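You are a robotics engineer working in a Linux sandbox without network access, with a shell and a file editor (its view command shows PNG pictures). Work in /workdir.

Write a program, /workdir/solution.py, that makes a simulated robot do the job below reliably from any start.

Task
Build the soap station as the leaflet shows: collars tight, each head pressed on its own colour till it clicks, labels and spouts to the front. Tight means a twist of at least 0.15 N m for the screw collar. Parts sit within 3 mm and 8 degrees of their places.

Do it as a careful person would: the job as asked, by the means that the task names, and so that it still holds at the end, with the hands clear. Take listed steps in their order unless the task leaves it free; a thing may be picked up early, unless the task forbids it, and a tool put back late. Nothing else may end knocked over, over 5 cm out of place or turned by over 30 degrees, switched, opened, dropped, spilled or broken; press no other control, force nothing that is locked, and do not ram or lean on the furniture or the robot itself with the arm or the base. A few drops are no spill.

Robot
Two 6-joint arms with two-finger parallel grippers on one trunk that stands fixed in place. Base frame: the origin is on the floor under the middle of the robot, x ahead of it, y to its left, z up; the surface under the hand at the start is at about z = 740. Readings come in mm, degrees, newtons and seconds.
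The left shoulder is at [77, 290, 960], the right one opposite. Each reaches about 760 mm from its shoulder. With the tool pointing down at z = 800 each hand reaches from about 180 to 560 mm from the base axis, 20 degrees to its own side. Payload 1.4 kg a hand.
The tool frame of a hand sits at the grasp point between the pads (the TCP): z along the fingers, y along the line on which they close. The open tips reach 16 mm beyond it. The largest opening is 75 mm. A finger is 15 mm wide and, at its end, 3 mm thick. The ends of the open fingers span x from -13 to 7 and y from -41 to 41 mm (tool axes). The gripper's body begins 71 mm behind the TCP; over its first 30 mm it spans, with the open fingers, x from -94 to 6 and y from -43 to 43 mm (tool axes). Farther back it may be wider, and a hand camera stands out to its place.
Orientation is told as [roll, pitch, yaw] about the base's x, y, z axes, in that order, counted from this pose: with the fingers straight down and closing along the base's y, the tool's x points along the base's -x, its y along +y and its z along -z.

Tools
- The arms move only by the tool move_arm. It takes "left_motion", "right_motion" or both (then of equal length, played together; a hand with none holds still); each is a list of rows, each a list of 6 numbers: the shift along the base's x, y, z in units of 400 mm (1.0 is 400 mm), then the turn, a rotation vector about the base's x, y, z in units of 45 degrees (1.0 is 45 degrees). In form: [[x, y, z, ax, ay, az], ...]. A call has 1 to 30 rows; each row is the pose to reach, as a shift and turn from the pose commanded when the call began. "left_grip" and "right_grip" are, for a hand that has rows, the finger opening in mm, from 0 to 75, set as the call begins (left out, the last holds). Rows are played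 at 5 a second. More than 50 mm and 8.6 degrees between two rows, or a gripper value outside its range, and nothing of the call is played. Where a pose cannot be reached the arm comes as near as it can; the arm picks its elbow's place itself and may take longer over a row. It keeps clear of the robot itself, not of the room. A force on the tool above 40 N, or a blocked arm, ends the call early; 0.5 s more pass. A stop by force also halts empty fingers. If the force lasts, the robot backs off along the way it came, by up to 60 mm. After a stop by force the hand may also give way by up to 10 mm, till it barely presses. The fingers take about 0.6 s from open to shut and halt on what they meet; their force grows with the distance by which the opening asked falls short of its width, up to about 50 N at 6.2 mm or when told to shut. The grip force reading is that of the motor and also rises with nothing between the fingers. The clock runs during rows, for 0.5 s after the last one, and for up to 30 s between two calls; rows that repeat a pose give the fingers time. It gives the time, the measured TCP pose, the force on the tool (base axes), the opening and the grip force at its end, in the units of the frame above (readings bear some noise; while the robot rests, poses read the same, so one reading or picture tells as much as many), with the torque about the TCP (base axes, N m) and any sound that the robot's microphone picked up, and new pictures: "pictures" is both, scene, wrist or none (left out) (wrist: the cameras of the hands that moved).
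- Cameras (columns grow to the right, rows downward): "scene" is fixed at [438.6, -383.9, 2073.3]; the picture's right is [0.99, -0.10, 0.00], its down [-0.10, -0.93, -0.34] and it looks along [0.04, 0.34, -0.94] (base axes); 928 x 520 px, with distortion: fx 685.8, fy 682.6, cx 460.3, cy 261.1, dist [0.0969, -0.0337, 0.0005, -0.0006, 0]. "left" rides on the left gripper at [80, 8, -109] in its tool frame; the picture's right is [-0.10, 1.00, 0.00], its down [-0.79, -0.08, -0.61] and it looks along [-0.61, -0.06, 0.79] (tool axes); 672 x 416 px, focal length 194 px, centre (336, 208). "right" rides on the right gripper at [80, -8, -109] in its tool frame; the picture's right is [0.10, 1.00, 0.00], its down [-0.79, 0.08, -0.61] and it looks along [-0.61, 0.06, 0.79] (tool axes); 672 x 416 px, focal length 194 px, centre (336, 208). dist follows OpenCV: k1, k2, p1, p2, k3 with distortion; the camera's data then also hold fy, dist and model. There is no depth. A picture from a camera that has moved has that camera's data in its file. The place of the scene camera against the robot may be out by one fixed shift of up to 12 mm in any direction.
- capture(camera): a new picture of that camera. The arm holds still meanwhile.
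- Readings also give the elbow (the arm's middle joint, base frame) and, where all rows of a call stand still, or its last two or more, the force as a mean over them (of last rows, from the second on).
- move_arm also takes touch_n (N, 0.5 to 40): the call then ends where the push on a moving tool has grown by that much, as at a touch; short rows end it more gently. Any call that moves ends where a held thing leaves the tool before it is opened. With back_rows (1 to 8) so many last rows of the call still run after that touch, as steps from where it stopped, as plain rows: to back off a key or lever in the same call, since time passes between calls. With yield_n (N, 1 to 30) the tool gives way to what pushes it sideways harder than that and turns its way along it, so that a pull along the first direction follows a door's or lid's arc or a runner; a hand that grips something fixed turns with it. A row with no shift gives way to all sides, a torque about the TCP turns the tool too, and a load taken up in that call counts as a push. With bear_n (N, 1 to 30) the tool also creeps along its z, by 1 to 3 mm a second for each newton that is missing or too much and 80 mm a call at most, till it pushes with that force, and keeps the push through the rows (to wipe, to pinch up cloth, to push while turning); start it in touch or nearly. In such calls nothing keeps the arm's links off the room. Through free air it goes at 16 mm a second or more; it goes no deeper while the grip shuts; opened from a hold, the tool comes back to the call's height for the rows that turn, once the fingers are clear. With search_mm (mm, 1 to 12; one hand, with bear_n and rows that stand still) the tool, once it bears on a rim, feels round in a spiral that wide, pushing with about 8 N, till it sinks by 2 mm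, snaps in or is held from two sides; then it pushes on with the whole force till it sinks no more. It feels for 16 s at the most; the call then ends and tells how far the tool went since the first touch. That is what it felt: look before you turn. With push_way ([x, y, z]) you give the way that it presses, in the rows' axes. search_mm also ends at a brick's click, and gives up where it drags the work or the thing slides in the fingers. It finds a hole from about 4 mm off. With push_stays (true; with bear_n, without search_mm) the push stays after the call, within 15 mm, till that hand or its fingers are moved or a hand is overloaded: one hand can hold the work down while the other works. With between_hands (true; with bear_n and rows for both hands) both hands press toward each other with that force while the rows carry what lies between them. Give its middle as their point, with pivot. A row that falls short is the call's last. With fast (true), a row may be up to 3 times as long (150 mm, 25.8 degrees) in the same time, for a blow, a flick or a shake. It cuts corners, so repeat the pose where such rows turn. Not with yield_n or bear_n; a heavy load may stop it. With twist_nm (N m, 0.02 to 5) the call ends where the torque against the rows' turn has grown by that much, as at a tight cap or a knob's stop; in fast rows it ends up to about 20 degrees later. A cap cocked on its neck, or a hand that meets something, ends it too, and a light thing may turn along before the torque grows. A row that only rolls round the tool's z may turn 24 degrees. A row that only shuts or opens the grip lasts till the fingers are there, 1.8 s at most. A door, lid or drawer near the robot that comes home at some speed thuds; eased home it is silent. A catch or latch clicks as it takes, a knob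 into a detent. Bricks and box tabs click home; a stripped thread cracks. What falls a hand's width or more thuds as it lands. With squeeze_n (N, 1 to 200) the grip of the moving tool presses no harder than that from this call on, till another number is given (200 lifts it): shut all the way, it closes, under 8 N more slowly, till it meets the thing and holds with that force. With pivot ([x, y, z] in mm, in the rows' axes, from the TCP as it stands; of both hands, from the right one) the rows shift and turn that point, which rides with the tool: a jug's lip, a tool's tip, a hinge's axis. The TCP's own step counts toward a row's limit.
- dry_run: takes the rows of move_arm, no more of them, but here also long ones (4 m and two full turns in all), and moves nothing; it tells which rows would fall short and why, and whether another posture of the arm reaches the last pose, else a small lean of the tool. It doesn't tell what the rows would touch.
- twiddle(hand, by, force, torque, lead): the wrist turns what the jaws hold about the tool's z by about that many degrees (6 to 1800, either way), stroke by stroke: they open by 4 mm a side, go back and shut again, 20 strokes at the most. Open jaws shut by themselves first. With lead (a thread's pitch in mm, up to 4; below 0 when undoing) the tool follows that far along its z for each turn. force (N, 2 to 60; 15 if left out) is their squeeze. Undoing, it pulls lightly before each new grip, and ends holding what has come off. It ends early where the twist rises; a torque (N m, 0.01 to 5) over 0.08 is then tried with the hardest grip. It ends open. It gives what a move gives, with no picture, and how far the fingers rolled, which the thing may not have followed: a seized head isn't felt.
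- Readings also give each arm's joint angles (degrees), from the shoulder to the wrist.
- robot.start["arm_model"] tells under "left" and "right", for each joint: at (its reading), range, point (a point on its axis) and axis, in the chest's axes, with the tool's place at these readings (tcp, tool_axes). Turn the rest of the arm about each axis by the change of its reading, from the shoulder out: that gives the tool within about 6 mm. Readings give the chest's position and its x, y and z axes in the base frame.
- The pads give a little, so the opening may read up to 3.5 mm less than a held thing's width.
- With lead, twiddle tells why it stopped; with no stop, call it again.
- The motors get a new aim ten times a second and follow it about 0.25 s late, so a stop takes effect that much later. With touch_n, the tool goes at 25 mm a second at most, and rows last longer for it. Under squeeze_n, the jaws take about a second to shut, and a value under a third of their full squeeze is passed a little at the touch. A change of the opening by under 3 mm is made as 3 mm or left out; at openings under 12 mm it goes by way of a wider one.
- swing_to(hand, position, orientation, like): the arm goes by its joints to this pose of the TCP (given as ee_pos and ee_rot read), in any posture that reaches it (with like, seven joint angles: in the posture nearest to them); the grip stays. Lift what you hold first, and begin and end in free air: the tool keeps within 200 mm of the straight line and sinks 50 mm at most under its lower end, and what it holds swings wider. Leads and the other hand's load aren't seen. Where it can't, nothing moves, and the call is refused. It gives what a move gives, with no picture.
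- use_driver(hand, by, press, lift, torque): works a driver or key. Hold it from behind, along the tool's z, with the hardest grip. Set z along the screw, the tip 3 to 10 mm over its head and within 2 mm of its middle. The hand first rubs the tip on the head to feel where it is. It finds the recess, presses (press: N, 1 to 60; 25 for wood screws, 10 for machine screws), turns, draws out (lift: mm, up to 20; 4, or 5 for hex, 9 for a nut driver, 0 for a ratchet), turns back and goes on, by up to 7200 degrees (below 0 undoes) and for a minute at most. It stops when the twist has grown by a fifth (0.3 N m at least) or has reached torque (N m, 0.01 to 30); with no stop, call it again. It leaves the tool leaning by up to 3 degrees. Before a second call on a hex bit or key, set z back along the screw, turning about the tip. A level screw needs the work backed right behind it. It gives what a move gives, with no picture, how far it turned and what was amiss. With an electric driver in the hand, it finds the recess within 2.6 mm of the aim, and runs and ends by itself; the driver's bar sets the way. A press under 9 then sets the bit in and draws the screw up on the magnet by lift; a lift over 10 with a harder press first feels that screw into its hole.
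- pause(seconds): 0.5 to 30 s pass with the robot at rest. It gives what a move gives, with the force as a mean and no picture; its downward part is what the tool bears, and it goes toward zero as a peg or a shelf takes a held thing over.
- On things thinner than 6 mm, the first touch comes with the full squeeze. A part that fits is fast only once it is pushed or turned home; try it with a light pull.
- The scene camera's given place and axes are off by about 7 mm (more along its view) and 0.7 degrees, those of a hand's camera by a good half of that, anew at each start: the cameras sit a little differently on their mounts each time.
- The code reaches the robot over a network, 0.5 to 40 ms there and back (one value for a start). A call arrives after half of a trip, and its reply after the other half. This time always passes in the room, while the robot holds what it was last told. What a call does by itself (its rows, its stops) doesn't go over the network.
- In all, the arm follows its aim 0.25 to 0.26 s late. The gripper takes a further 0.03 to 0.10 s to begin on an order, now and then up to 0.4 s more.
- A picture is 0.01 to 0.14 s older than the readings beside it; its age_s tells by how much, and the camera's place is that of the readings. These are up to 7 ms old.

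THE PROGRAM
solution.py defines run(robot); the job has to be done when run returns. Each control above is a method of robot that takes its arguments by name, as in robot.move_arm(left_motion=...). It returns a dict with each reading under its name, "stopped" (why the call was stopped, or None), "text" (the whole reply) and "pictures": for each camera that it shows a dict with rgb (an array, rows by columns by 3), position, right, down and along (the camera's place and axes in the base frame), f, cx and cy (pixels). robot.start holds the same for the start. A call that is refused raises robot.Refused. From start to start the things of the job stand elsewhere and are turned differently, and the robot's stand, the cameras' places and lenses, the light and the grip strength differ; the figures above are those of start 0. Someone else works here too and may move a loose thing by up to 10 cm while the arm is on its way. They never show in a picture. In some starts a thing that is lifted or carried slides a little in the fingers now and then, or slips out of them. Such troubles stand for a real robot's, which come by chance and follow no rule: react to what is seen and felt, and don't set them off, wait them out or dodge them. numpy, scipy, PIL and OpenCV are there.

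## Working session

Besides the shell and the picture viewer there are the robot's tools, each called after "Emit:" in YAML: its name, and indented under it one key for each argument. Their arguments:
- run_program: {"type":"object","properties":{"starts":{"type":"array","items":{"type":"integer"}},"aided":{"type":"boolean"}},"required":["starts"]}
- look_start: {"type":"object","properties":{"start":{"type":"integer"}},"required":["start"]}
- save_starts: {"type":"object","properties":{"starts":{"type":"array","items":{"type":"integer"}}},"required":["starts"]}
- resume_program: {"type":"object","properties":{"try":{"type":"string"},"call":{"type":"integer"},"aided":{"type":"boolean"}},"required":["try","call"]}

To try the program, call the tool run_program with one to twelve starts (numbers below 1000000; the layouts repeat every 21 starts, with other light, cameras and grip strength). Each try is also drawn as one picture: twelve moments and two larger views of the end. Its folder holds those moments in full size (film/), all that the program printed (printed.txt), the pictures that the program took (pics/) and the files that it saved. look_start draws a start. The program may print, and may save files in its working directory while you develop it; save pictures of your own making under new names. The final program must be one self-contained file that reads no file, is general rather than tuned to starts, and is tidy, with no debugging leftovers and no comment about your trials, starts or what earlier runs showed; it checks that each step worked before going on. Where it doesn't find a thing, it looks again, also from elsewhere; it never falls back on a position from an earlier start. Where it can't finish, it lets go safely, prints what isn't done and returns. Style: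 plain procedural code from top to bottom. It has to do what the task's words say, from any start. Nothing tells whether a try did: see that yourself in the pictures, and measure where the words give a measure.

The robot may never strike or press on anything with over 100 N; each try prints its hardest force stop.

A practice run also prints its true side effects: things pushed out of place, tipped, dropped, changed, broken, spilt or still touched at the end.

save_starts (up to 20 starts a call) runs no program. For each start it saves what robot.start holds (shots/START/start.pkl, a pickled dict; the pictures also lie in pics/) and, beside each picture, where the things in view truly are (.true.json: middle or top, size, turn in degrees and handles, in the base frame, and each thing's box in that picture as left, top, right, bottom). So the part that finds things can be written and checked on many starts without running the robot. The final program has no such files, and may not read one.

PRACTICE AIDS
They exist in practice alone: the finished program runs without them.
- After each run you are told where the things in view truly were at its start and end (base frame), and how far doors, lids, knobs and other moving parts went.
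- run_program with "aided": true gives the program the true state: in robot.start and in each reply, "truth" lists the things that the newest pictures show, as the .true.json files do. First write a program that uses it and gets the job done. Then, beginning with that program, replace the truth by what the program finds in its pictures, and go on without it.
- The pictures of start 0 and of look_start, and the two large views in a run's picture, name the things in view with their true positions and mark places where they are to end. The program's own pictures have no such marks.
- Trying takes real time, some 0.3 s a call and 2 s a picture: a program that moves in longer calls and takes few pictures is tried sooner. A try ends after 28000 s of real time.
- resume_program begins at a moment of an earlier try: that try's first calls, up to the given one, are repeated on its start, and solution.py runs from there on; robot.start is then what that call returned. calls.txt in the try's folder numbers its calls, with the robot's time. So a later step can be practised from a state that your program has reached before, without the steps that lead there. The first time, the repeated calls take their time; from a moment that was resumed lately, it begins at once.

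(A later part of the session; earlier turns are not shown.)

View /workdir/tmp/a.png

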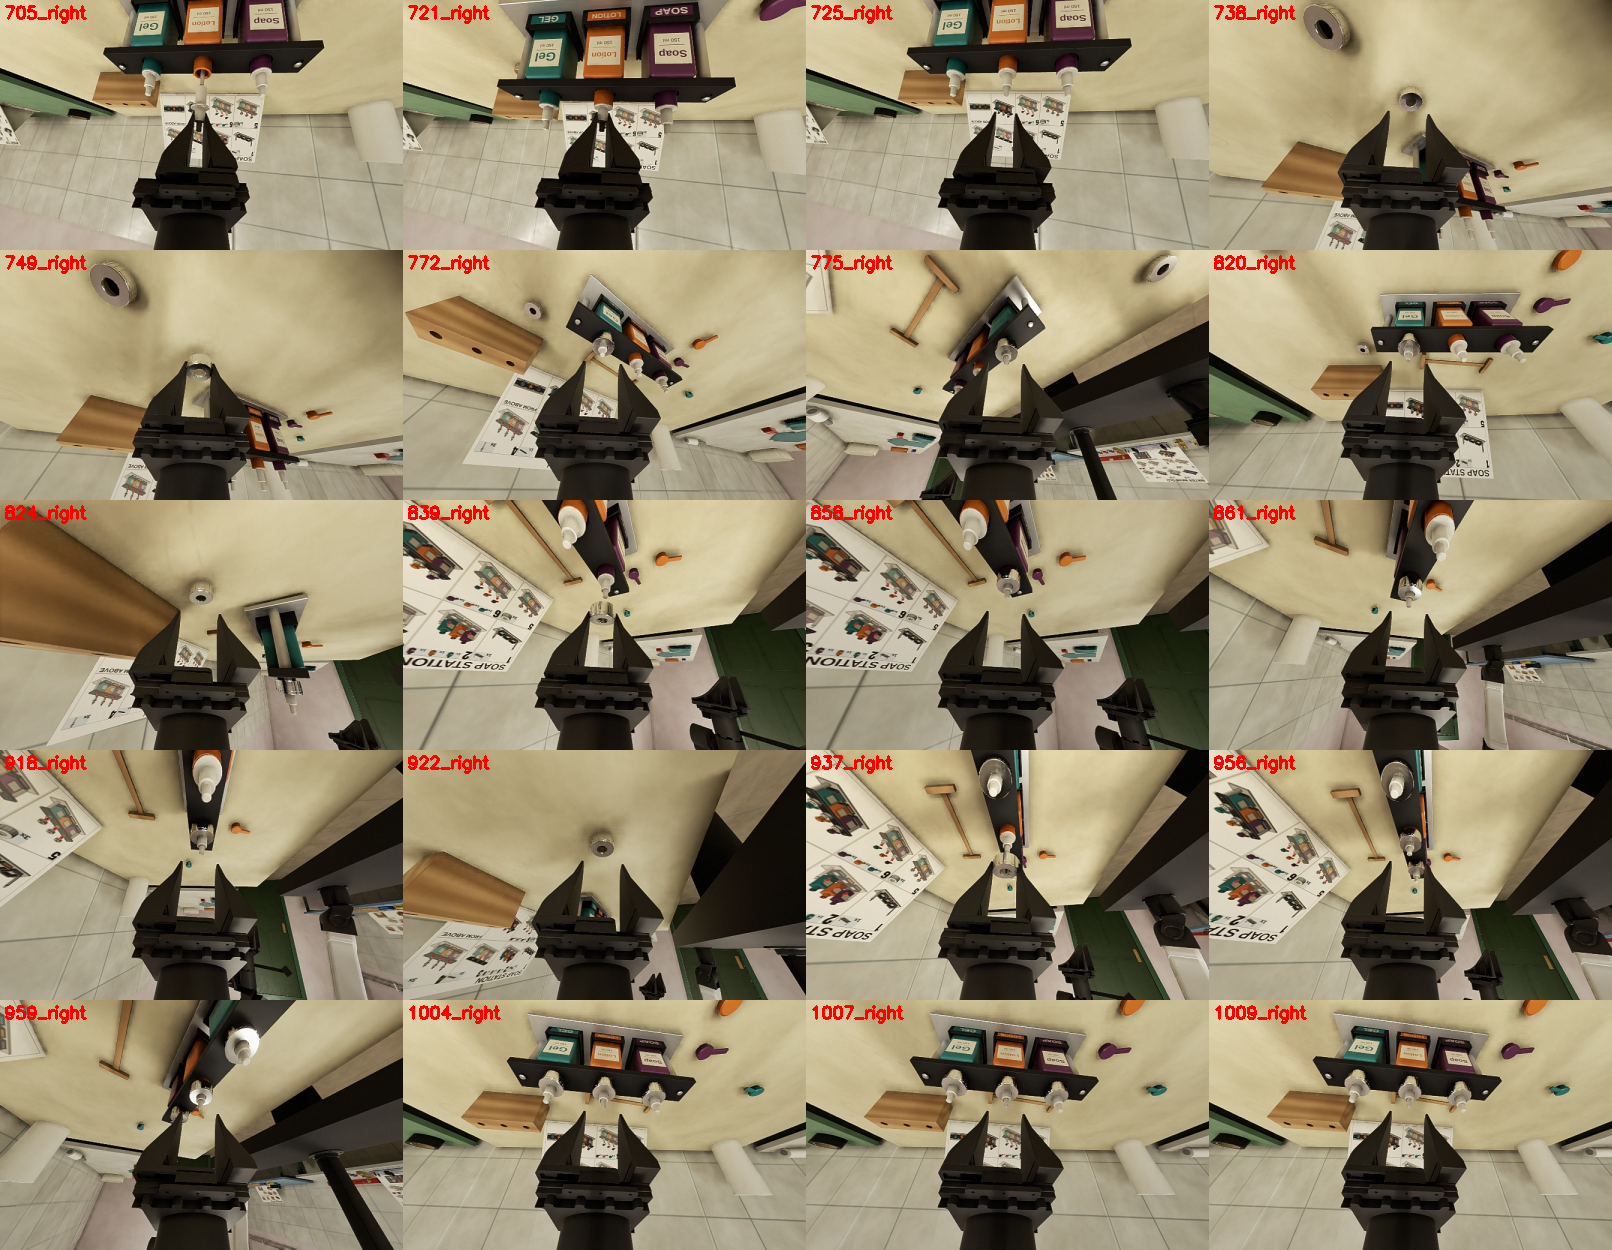

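```bash
cd /workdir && R=runs/065_start272/pics; python dev/m.py tmp/a.png 4 0.6 $(for n in 1011 1015 1022 1026 1030 1044 1048 1051 1067 1070 1073 1095 1098 1127 1131 1134 1137 1145 1149 1152 1155 1171 1174 1198; do ls $R/$(printf %03d $n)_*.png; done)
```

```text
(no output)
```

View /workdir/tmp/a.png

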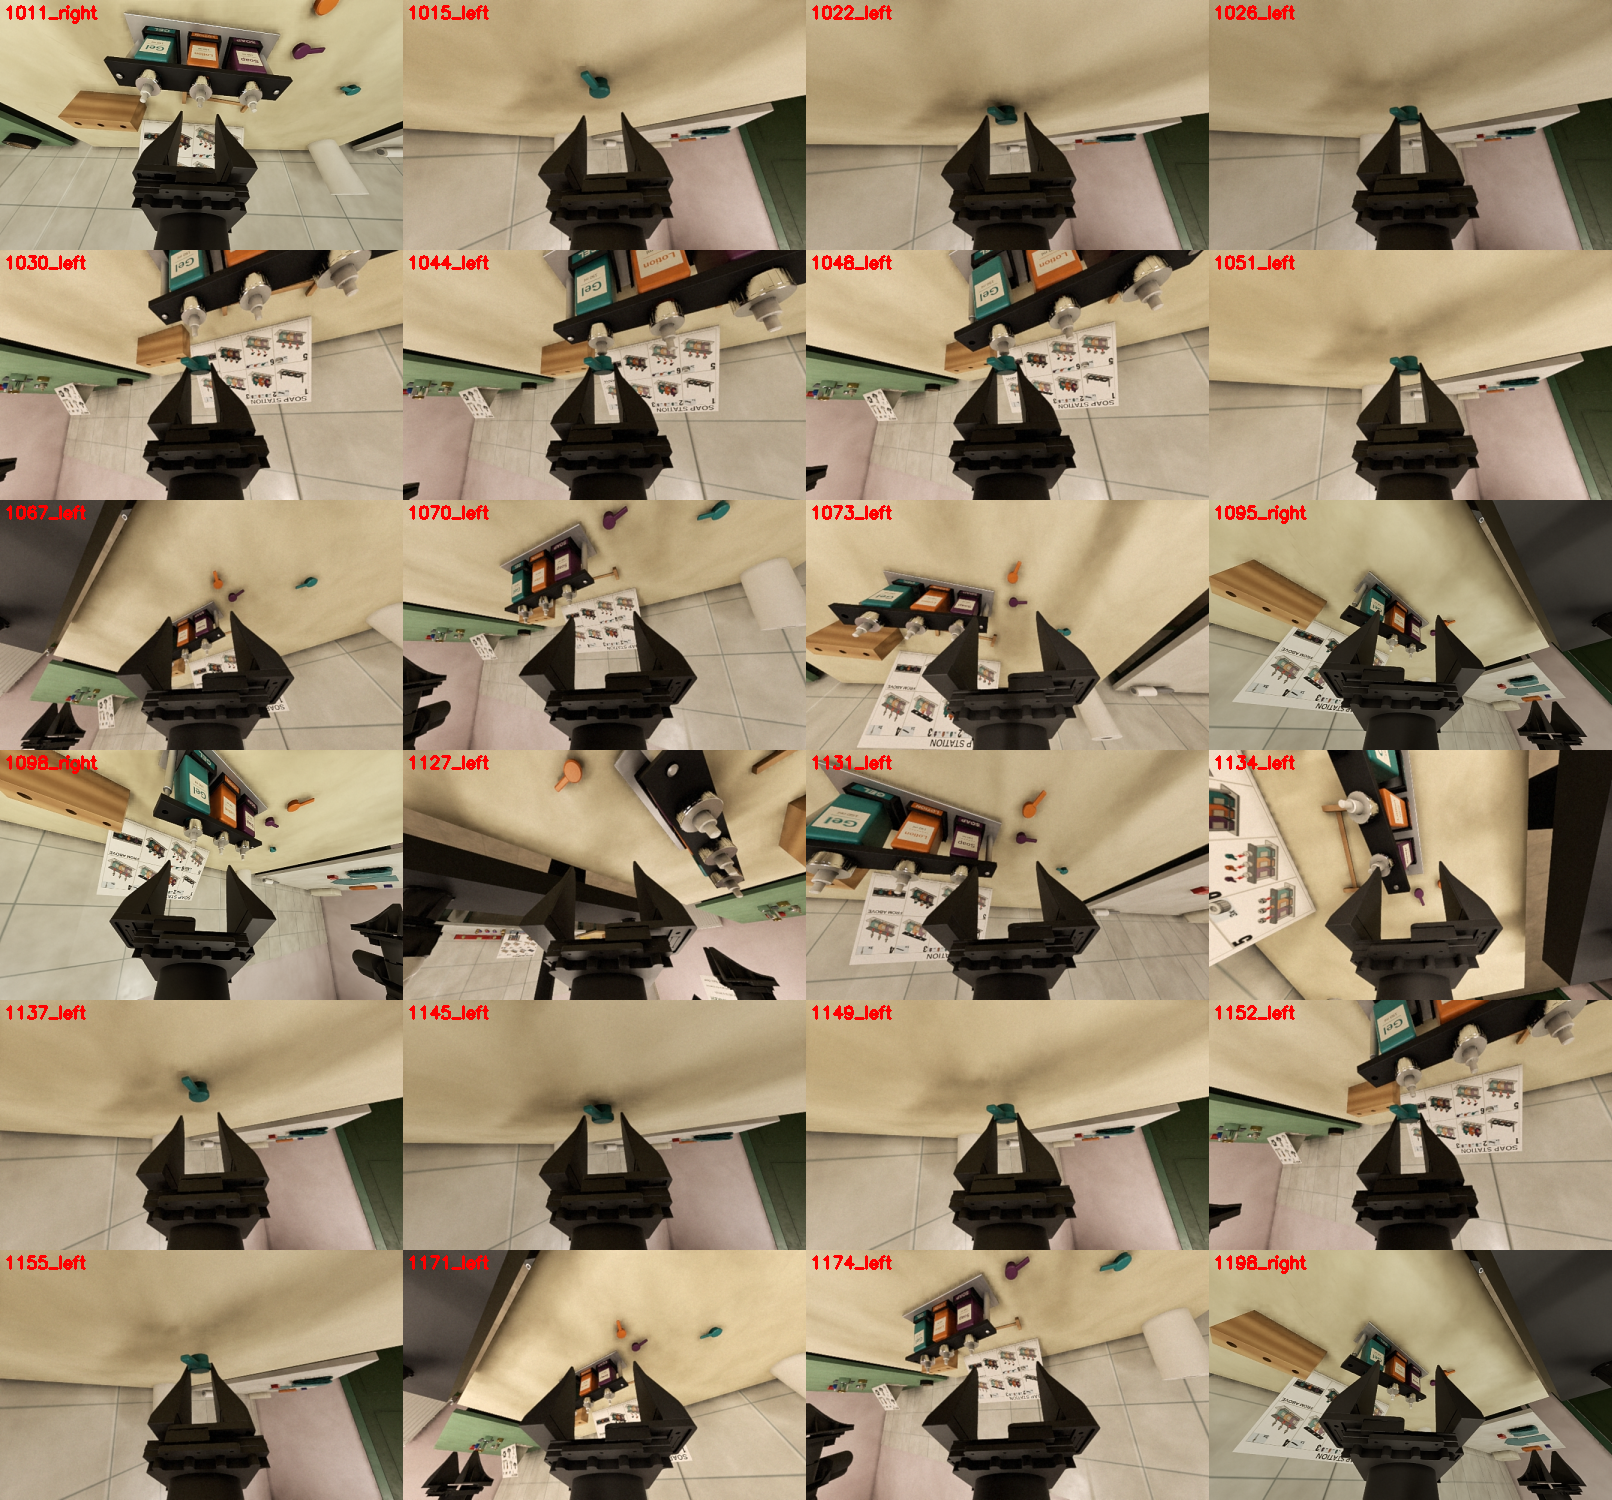

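```bash
cd /workdir && cat > tmp/z.py <<'EOF'
import cv2,numpy as np
R='runs/065_start272/pics/'
ims=[cv2.resize(cv2.imread(R+f'{n}_left.png')[60:260,230:430],None,fx=3,fy=3,interpolation=cv2.INTER_CUBIC) for n in (1022,1026,1030,1044,1048,1051)]
cv2.imwrite('tmp/a.png',np.vstack([np.hstack(ims[:3]),np.hstack(ims[3:])]))
EOF
python tmp/z.py; sed -n 975,1020p runs/065_start272/calls.txt | tr '\n' ';'; cat runs/065_start272/pics/1044_left.json; grep -n "HOVER\|ENTRY\|^LIFT" src/*.py | head; grep -n "head" src/20_shapes.py src/60_plan.py
```

```text
975 1573.1 s move_arm;976 1574.4 s move_arm;977 1575.8 s move_arm;978 1577.1 s move_arm;979 1578.4 s move_arm;980 1579.8 s move_arm;981 1581.1 s move_arm;982 1582.4 s move_arm;983 1583.4 s pause;984 1583.4 s capture;985 1585.3 s move_arm;986 1586.6 s move_arm;987 1587.7 s pause;988 1587.7 s capture;989 1592.8 s move_arm;990 1593.9 s pause;991 1593.9 s capture;992 1595.3 s move_arm;993 1596.6 s move_arm;994 1598.0 s move_arm;995 1599.3 s move_arm;996 1600.6 s move_arm;997 1601.9 s move_arm;998 1603.2 s move_arm;999 1604.6 s move_arm;1000 1605.9 s move_arm;1001 1607.2 s move_arm;1002 1608.5 s move_arm;1003 1610.1 s move_arm;1004 1611.8 s move_arm;1005 1616.7 s move_arm;1006 1617.7 s pause;1007 1617.7 s capture;1008 1620.1 s move_arm;1009 1621.1 s pause;1010 1621.1 s capture;1011 1624.3 s move_arm;1012 1625.3 s pause;1013 1625.3 s capture;1014 1629.3 s move_arm;1015 1630.3 s pause;1016 1630.3 s capture;1017 1633.1 s move_arm;1018 1634.1 s pause;1019 1634.1 s capture;1020 1636.2 s move_arm;{"position": [322.9, -84.9, 957.3], "right": [0.4306, 0.9025, 0.0073], "down": [0.1871, -0.0972, 0.9775], "along": [0.883, -0.4195, -0.2108], "f": 194.2, "cx": 336.0, "cy": 208.0, "age_s": 0.042}src/60_plan.py:4:LIFT = dict(bottle=70, bar=45, insert=108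, collar=35, head=35)      # straight up from where it is taken
src/60_plan.py:5:HOVER = dict(bottle=36, bar=42, insert=104, collar=60, head=40)     # where it is lined up, above its seat
src/60_plan.py:6:ENTRY = dict(bottle=27, bar=31, insert=32, collar=32, head=13)      # just short of the narrow part of the way
src/60_plan.py:89:    low, high = (SHORT[kind], HOVER[kind]) if use == 'fit' else (0, LIFT[kind])
src/60_plan.py:165:    way = route(hand, lifted(T, LIFT[kind]), raised(plan['goal'] @ grip['held'], HOVER[kind]),
src/70_job.py:165:    start, run_up = ENTRY['bar'], 12
src/70_job.py:185:    glide(hand, raised(T, HOVER['insert']))
src/70_job.py:235:        return [shift(z=HOVER[kind])]
src/70_job.py:236:    points, first = np.vstack([hand_points(hand, 13), load_points(hand)]), shift(z=HOVER[kind])
src/70_job.py:238:        farther = shift(*-T[:2, 2] * back, HOVER[kind] + 5)
src/20_shapes.py:89:def head_shape(colour):
src/20_shapes.py:133:    head=[(0, 0, 13.5, 13.5, 13.5, 0, 18), (0, -20, 4, 20, 0, 12, 17)])
src/20_shapes.py:180:                  insert=insert_shape, collar=collar_shape, head=head_shape, leaflet=leaflet_shape, stand=stand_shape)
src/60_plan.py:4:LIFT = dict(bottle=70, bar=45, insert=108, collar=35, head=35)      # straight up from where it is taken
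src/60_plan.py:5:HOVER = dict(bottle=36, bar=42, insert=104, collar=60, head=40)     # where it is lined up, above its seat
src/60_plan.py:6:ENTRY = dict(bottle=27, bar=31, insert=32, collar=32, head=13)      # just short of the narrow part of the way
src/60_plan.py:7:SHORT = dict(bottle=0, bar=12, insert=0, collar=10, head=0)         # where it is let go
src/60_plan.py:38:    A head that is upside down is taken above its disc; one that lies on its side, from its back to the tip of its spout.
src/60_plan.py:241:    if thing['kind'] in ('bottle', 'collar', 'head') and slant(thing['pose']) > 45:
src/60_plan.py:256:    """A collar or head that stands close by a thing and the plan for setting it aside, or None."""
src/60_plan.py:259:            if other is not thing and other['kind'] in ('collar', 'head') and slant(other['pose']) < 45}
```

View /workdir/tmp/a.png

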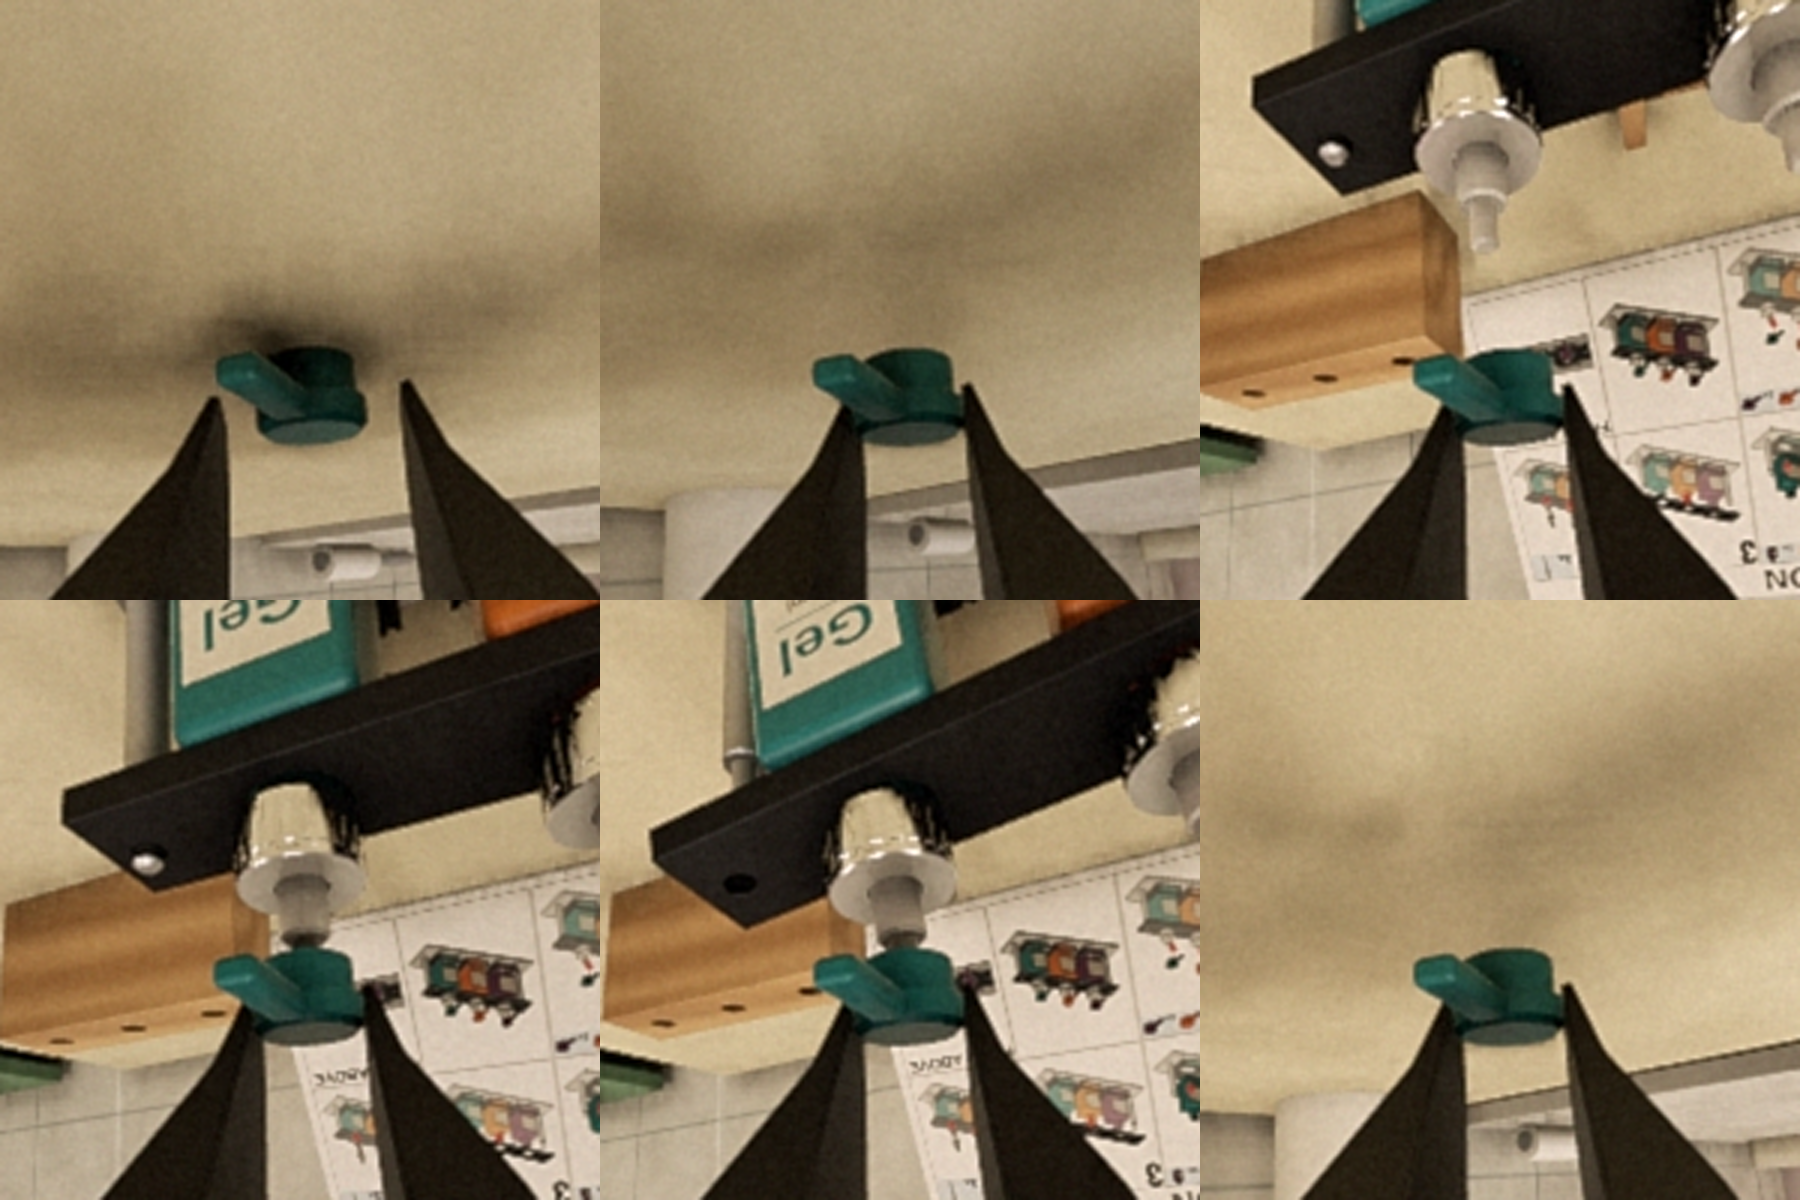

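```bash
cd /workdir && R=runs/065_start272/pics; python dev/m.py tmp/a.png 4 0.6 $(for n in 1231 1235 1238 1243 1250 1254 1258 1270 1274 1286 1290 1303 1307 1320 1324 1337 1341 1355 1359 1374 1381 1385 1388; do ls $R/$(printf %03d $n)_*.png; done); sed -n 1255,1347p runs/065_start272/calls.txt | awk '{printf "%s %s %s; ",$1,$2,$4}'; sed -n 60,125p src/20_shapes.py; sed -n 1,130p src/60_plan.py
```

```text
1255 2004.4 pause; 1256 2004.4 capture; 1257 2006.0 move_arm; 1258 2007.3 move_arm; 1259 2008.3 pause; 1260 2008.3 capture; 1261 2009.7 move_arm; 1262 2011.0 move_arm; 1263 2012.4 move_arm; 1264 2013.7 move_arm; 1265 2015.0 move_arm; 1266 2016.3 move_arm; 1267 2017.7 move_arm; 1268 2019.0 move_arm; 1269 2020.3 move_arm; 1270 2021.6 move_arm; 1271 2023.0 move_arm; 1272 2024.0 pause; 1273 2024.0 capture; 1274 2025.6 move_arm; 1275 2026.9 move_arm; 1276 2027.9 pause; 1277 2027.9 capture; 1278 2029.3 move_arm; 1279 2030.6 move_arm; 1280 2032.0 move_arm; 1281 2033.3 move_arm; 1282 2034.6 move_arm; 1283 2035.9 move_arm; 1284 2037.2 move_arm; 1285 2038.6 move_arm; 1286 2039.9 move_arm; 1287 2041.2 move_arm; 1288 2042.5 move_arm; 1289 2043.6 pause; 1290 2043.6 capture; 1291 2045.1 move_arm; 1292 2049.7 move_arm; 1293 2050.7 pause; 1294 2050.7 capture; 1295 2052.2 move_arm; 1296 2053.5 move_arm; 1297 2054.8 move_arm; 1298 2056.2 move_arm; 1299 2057.5 move_arm; 1300 2058.8 move_arm; 1301 2060.1 move_arm; 1302 2061.4 move_arm; 1303 2062.8 move_arm; 1304 2064.1 move_arm; 1305 2066.0 move_arm; 1306 2067.8 move_arm; 1307 2071.8 move_arm; 1308 2072.9 pause; 1309 2072.9 capture; 1310 2074.7 move_arm; 1311 2076.0 move_arm; 1312 2077.3 move_arm; 1313 2078.6 move_arm; 1314 2080.0 move_arm; 1315 2081.0 pause; 1316 2081.0 capture; 1317 2083.0 move_arm; 1318 2084.6 move_arm; 1319 2085.6 pause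; 1320 2085.6 capture; 1321 2090.2 move_arm; 1322 2091.2 pause; 1323 2091.3 capture; 1324 2094.7 move_arm; 1325 2096.4 move_arm; 1326 2098.3 move_arm; 1327 2100.2 move_arm; 1328 2102.4 move_arm; 1329 2104.5 move_arm; 1330 2106.7 move_arm; 1331 2108.4 move_arm; 1332 2110.4 move_arm; 1333 2112.4 move_arm; 1334 2114.4 move_arm; 1335 2116.6 move_arm; 1336 2118.8 move_arm; 1337 2121.1 move_arm; 1338 2123.2 move_arm; 1339 2124.9 move_arm; 1340 2126.7 move_arm; 1341 2128.5 move_arm; 1342 2130.6 move_arm; 1343 2131.7 move_arm; 1344 2133.3 move_arm; 1345 2135.2 move_arm; 1346 2138.6 move_arm; 1347 2141.9 move_arm;                                'black'))
        shape.append(box((x - 23.3, x + 23.3), (-29.8, -29.5), (FLOOR + 1.5, FLOOR + 18), colour))
    for x in (-122, 122):
        shape.append(lathe([(7, FLOOR), (7, BAR_SEAT)], 'post', x))
        shape.append(lathe([(4, BAR_SEAT), (4, 116.3), (2, 118.3)], 'post', x))
    return shape


def bottle_shape(colour):
    """The label is towards -y."""
    corner = [(20.7 + 3 * math.cos(a) - inset, 20.7 + 3 * math.sin(a) - inset, z) for a in np.radians([0, 45, 90])
              for z, inset in ((0, 1.5), (2, 0), (87.5, 0), (89.5, 1.5))]
    return [solid(np.vstack([moved(turn('z', yaw), corner) for yaw in (0, 90, 180, 270)]), colour),
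            lathe([(12, 89.5), (12, NECK_TOP + 0.3)], colour), disc(8.5, NECK_TOP + 0.3, 'hole'),
            box((-19.5, 19.5), (-23.9, -23.7), (33, 77), 'label')]


def insert_shape():
    """Heights count from the underside of the flange."""
    return [lathe([(11.9, 0), (11.9, 2)], 'white'), lathe([(6.35, 2), (6.35, 18)], 'white'),
            lathe([(3.25, 18), (3.25, 31.4)], 'white'), lathe([(2.7, -31), (7, -26.5), (7, 0)], 'white'),
            lathe([(2.7, -95), (2.7, -31)], 'white')]


def collar_shape():
    return [lathe([(16.5, 0), (16.5, 17), (15.7, 18)], 'chrome'), disc(15.7, 18, 'mirror'), disc(7.3, 18.1, 'bore'),
            disc(12.8, -0.1, 'bore')]


def head_shape(colour):
    """The spout is towards -y."""
    return [lathe([(11.1, 0.2), (11.1, 10.2)], colour), lathe([(13.2, 10.2), (13.2, 16.5), (12.2, 17.5)], colour),
            box((-3.8, 3.8), (-39.7, 0), (12.4, 16.7), colour), disc(3.6, 0.1, 'hole')]


def bar_shape():
    return [solid(list(itertools.product((-135, 135), (-20.8, 20.8), (0, 10.9))), 'black',
                  holes=[(x, BAR_HOLE) for x in (-PITCH, 0, PITCH)])]


def rest_shape():
    return [box((-106, 106), (-6, 6), (0, 12), 'wood')] + [box((x - 6, x + 6), (-30, 30), (0, 12), 'wood')
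                                                           for x in (-100, 100)]


def block_shape():
    return [box((-90, 90), (-27.5, 27.5), (0, 100), 'wood')]


def leaflet_shape():
    """It leans back, towards +y, from its lower edge."""
    return [box((-210, 210), (0, 30), (0, 3), 'paper'),
            solid([(x, y, z) for x in (-210, 210) for y, z in ((0, 0), (135, 265), (135, 0))], 'label', 9)]


def stand_shape():
    return [box((-62, 163), (-433, 433), (790, 858), 'black')]


# The room that each kind takes up, as upright prisms with rounded corners:
# x, y, half length, half width, corner radius, bottom, top.
BULK = dict(
    holder=[(0, 0, 137, 43, 0, 0, FLOOR), (0, 0, 105, 30, 0, 0, 37),
            (-122, 0, 7, 7, 7, 0, BAR_SEAT), (122, 0, 7, 7, 7, 0, BAR_SEAT),
            (-122, 0, 4, 4, 4, 0, 119), (122, 0, 4, 4, 4, 0, 119)],
    bottle=[(0, 0, 24, 24, 3, 0, 89.5), (0, 0, 12, 12, 12, 0, NECK_TOP)],
# ---------------------------------------------------------------- choosing a grip

LEANS = (0, 10, -10, 20, -20, 30, -30, 40, -40, 50, 60, 70, 78, 85)
LIFT = dict(bottle=70, bar=45, insert=108, collar=35, head=35)      # straight up from where it is taken
HOVER = dict(bottle=36, bar=42, insert=104, collar=60, head=40)     # where it is lined up, above its seat
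ENTRY = dict(bottle=27, bar=31, insert=32, collar=32, head=13)      # just short of the narrow part of the way
SHORT = dict(bottle=0, bar=12, insert=0, collar=10, head=0)         # where it is let go


def lifted(T, by):
    """A pose raised straight up or, close to the robot's stand, up and away from it."""
    return shift(0.8 * by * (T[0, 3] < 215), 0, by) @ T


def grip_at(point, yaw, lean, width, cost=0.0, floor=None, skew=0, tilt=0, depth=8.0):
    """A way to take a thing: the tool's pose on it before the fingers shut, and once they hold it.

    The fingertips reach past the point by the depth; with a floor, they come down to that height.
    Fingers that shut askew turn the thing square to them.
    """
    T = shift(*point) @ turn('x', tilt) @ aim((0, 0, 0), yaw, lean) @ shift(z=depth - 16)
    if floor is not None:
        T = raised(T, floor - moved(T, [(-7, 0, 17), (7.5, 0, 17)])[:, 2].min())
    return dict(pose=shift(*point) @ turn('z', skew) @ inverse(shift(*point)) @ T, held=T, width=width, skew=skew, tilt=tilt,
                opening=min(75.0, width + 16 + abs(skew) * 0.6),
                cost=cost + 0.1 * abs(lean) + 0.8 * abs(skew) + 0.8 * abs(tilt))


def grips_at_rest(rest, point, yaws, width, floor):
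    """Ways to take a thing that rests otherwise than upright. The point and the floor are told from the table."""
    return [dict(grip, pose=inverse(rest) @ grip['pose'], held=inverse(rest) @ grip['held'])
            for grip in (grip_at(point, yaw, lean, width, 40, floor, depth=5) for yaw in yaws for lean in LEANS[:10])]


def grips(kind):
    """The ways to take a thing, in its own axes.

    A head that is upside down is taken above its disc; one that lies on its side, from its back to the tip of its spout.
    """
    around, origin = range(0, 360, 15), (0, 0, 0)
    if kind == 'bottle':
        return ([grip_at((0, 0, 68), yaw, lean, 48) for yaw in range(0, 360, 90) for lean in LEANS]
                + [grip_at(origin, yaw, lean, 24, 5, 93.5) for yaw in around for lean in LEANS]
                + [grip for roll in range(0, 360, 90)
                   for grip in grips_at_rest(RESTS[kind][1] @ turn('z', roll), (-12, 0, 0), (0, 180), 48, 16)])
    if kind == 'bar':
        return [grip_at((x, 0, 0), yaw, lean, 42, abs(x) / 3 + 10 * (floor > 0), floor, skew, tilt)
                for x in (0, -25, 25) for yaw in (0, 180) for skew in (0, -10, 10, -18, 18, -26, 26)
                for lean in (0, 15, -15, 30, -30, 38, 45, 50) for floor, tilt in ((-5, 0), (3, 0), (0.5, -16), (0.5, 16))]
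    if kind == 'insert':
        return ([grip_at(origin, yaw, lean, 13, 0, 4.5) for yaw in range(0, 360, 10) for lean in LEANS]
                + [grip_at(origin, yaw, 85, 13, 20, 4.5, depth=3.5) for yaw in range(0, 360, 10)]
                + [grip for x in (15, -17) for grip in grips_at_rest(RESTS[kind][0], (x, 0, 0), (0, 180), 13, 4)])
    _, upside_down, *sides = RESTS[kind]
    if kind == 'collar':
        return ([grip_at(origin, yaw, lean, 33, 0, 4.5) for yaw in around for lean in LEANS[:11]]
                + grips_at_rest(upside_down, origin, around, 33, 4.5))
    return ([grip_at(origin, yaw, lean, 27, abs(wrapped(yaw - 90, 180)) / 15, 4.5) for yaw in around
             for lean in LEANS[:11] if abs(wrapped(yaw - 90, 180)) <= 45]
            + grips_at_rest(upside_down, origin, around, 23, 10)
            + [grip for rest in sides for grip in grips_at_rest(rest, (moved(rest, (0, 0, 14.5))[0], -13, 0), (0, 180), 52.5, 3)])


def suits(thing, pose, grip):
    """Whether a grip is meant for a thing that rests like this: it does not come from below, and it closes level."""
    T = pose @ grip['held']
    return T[2, 2] < 0 and (abs(T[2, 1]) < 0.2 or thing['kind'] == 'bar')


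def reach_cost(hand, T, lift):
    least = min(leeway(hand, T), leeway(hand, lifted(T, lift)))
    return 0.02 * max(0, 22 - least) ** 2 if least > 0.5 else math.inf


def room_cost(hand, thing, pose, grasp, lift, opening):
    """How cramped the hand is on a thing at this pose, and on the way up."""
    points, *higher = (arm_points(hand, lifted(pose @ grasp, up), hand_points(hand, opening)) for up in (0, lift / 2, lift))
    palm = points[:len(PALM_SKINS[hand])]
    least = min(palm[:, 2].min() - TABLE - 5, gap_to(palm, pose, BULK[thing['kind']]),
                *(clearance(some, [thing['name']]) for some in (points, *higher)))
    if least < 2.5 or points[:, 2].min() < TABLE + 2.5 or gap_to(points, pose, BULK[thing['kind']]) < 1.5:
        return math.inf
    return 0.15 * max(0, 12 - least) ** 2


def grip_cost(hand, thing, pose, grip, use):
    """How awkward a grip is to 'take', to 'leave' or to 'fit' a thing at this pose; infinite if it can't be used."""
    kind = thing['kind']
    low, high = (SHORT[kind], HOVER[kind]) if use == 'fit' else (0, LIFT[kind])
    grasp, opening = (grip['pose'], grip['opening']) if use == 'take' else (grip['held'], grip['width'] + 10)
    cost = reach_cost(hand, raised(pose @ grasp, low), high - low)
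    if cost < math.inf:
        cost += room_cost(hand, thing, raised(pose, low), grasp, high - low, opening)
    if cost < math.inf and use == 'take' and grip['skew']:
        turned = moved(pose @ grasp @ inverse(grip['held']), thing['skin'])
        cost += math.inf if clearance(turned, [thing['name'], 'rest']) < 8 else 0
    if cost < math.inf and use == 'take' and kind == 'bar':   # the shut fingers must not catch a bottle below it
        least = clearance(moved(pose @ grip['held'], hand_points(hand, grip['width'])), ['bar', 'rest'])
        cost += math.inf if least < 3 else 2 * max(0, 8 - least) ** 2
    if cost < math.inf and use == 'fit':   # the wrist needs room to make up for a swing between the fingers
        cost += 10 * any(leeway(hand, raised(pose @ grasp, low) @ turn('y', swing)) < 0 for swing in (-5, 5))
    if kind == 'bar' and use == 'fit':   # it lies askew in a tilted hand, and hides the holder from one that leans far
        cost += 3 * abs(grip['tilt']) + 1.5 * max(0, slant(grasp @ DOWN) - 28)
    return cost


def goals_like(thing, goal):
    """The poses in which a thing is as good as at this goal."""
    period = dict(bar=180, insert=10, collar=15).get(thing['kind'], 360)
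    return [goal @ turn('z', yaw) for yaw in range(0, 360, period)]


def grips_for(thing, poses):
    """(hand, number) for the grips that suit a thing at all of these poses."""
    return [(hand, number) for number, grip in enumerate(GRIPS[thing['kind']])
            if all(suits(thing, pose, grip) for pose in poses) for hand in SIDE]


def best_grips(options):
    return list(dict.fromkeys(option[1:3] for option in options))[:100]


def usable(thing, poses, use, among=None):
    """(cost, hand, number of the grip, pose) for the grips that work on a thing at any of these poses, best first.

    The choice may be narrowed to some (hand, number) pairs. A grip that is like one tried before counts as worse.
    """
    found, costs = [], {}
    for (hand, number), pose in itertools.product(grips_for(thing, poses[:1]) if among is None else among, poses):
        grip = GRIPS[thing['kind']][number]
```

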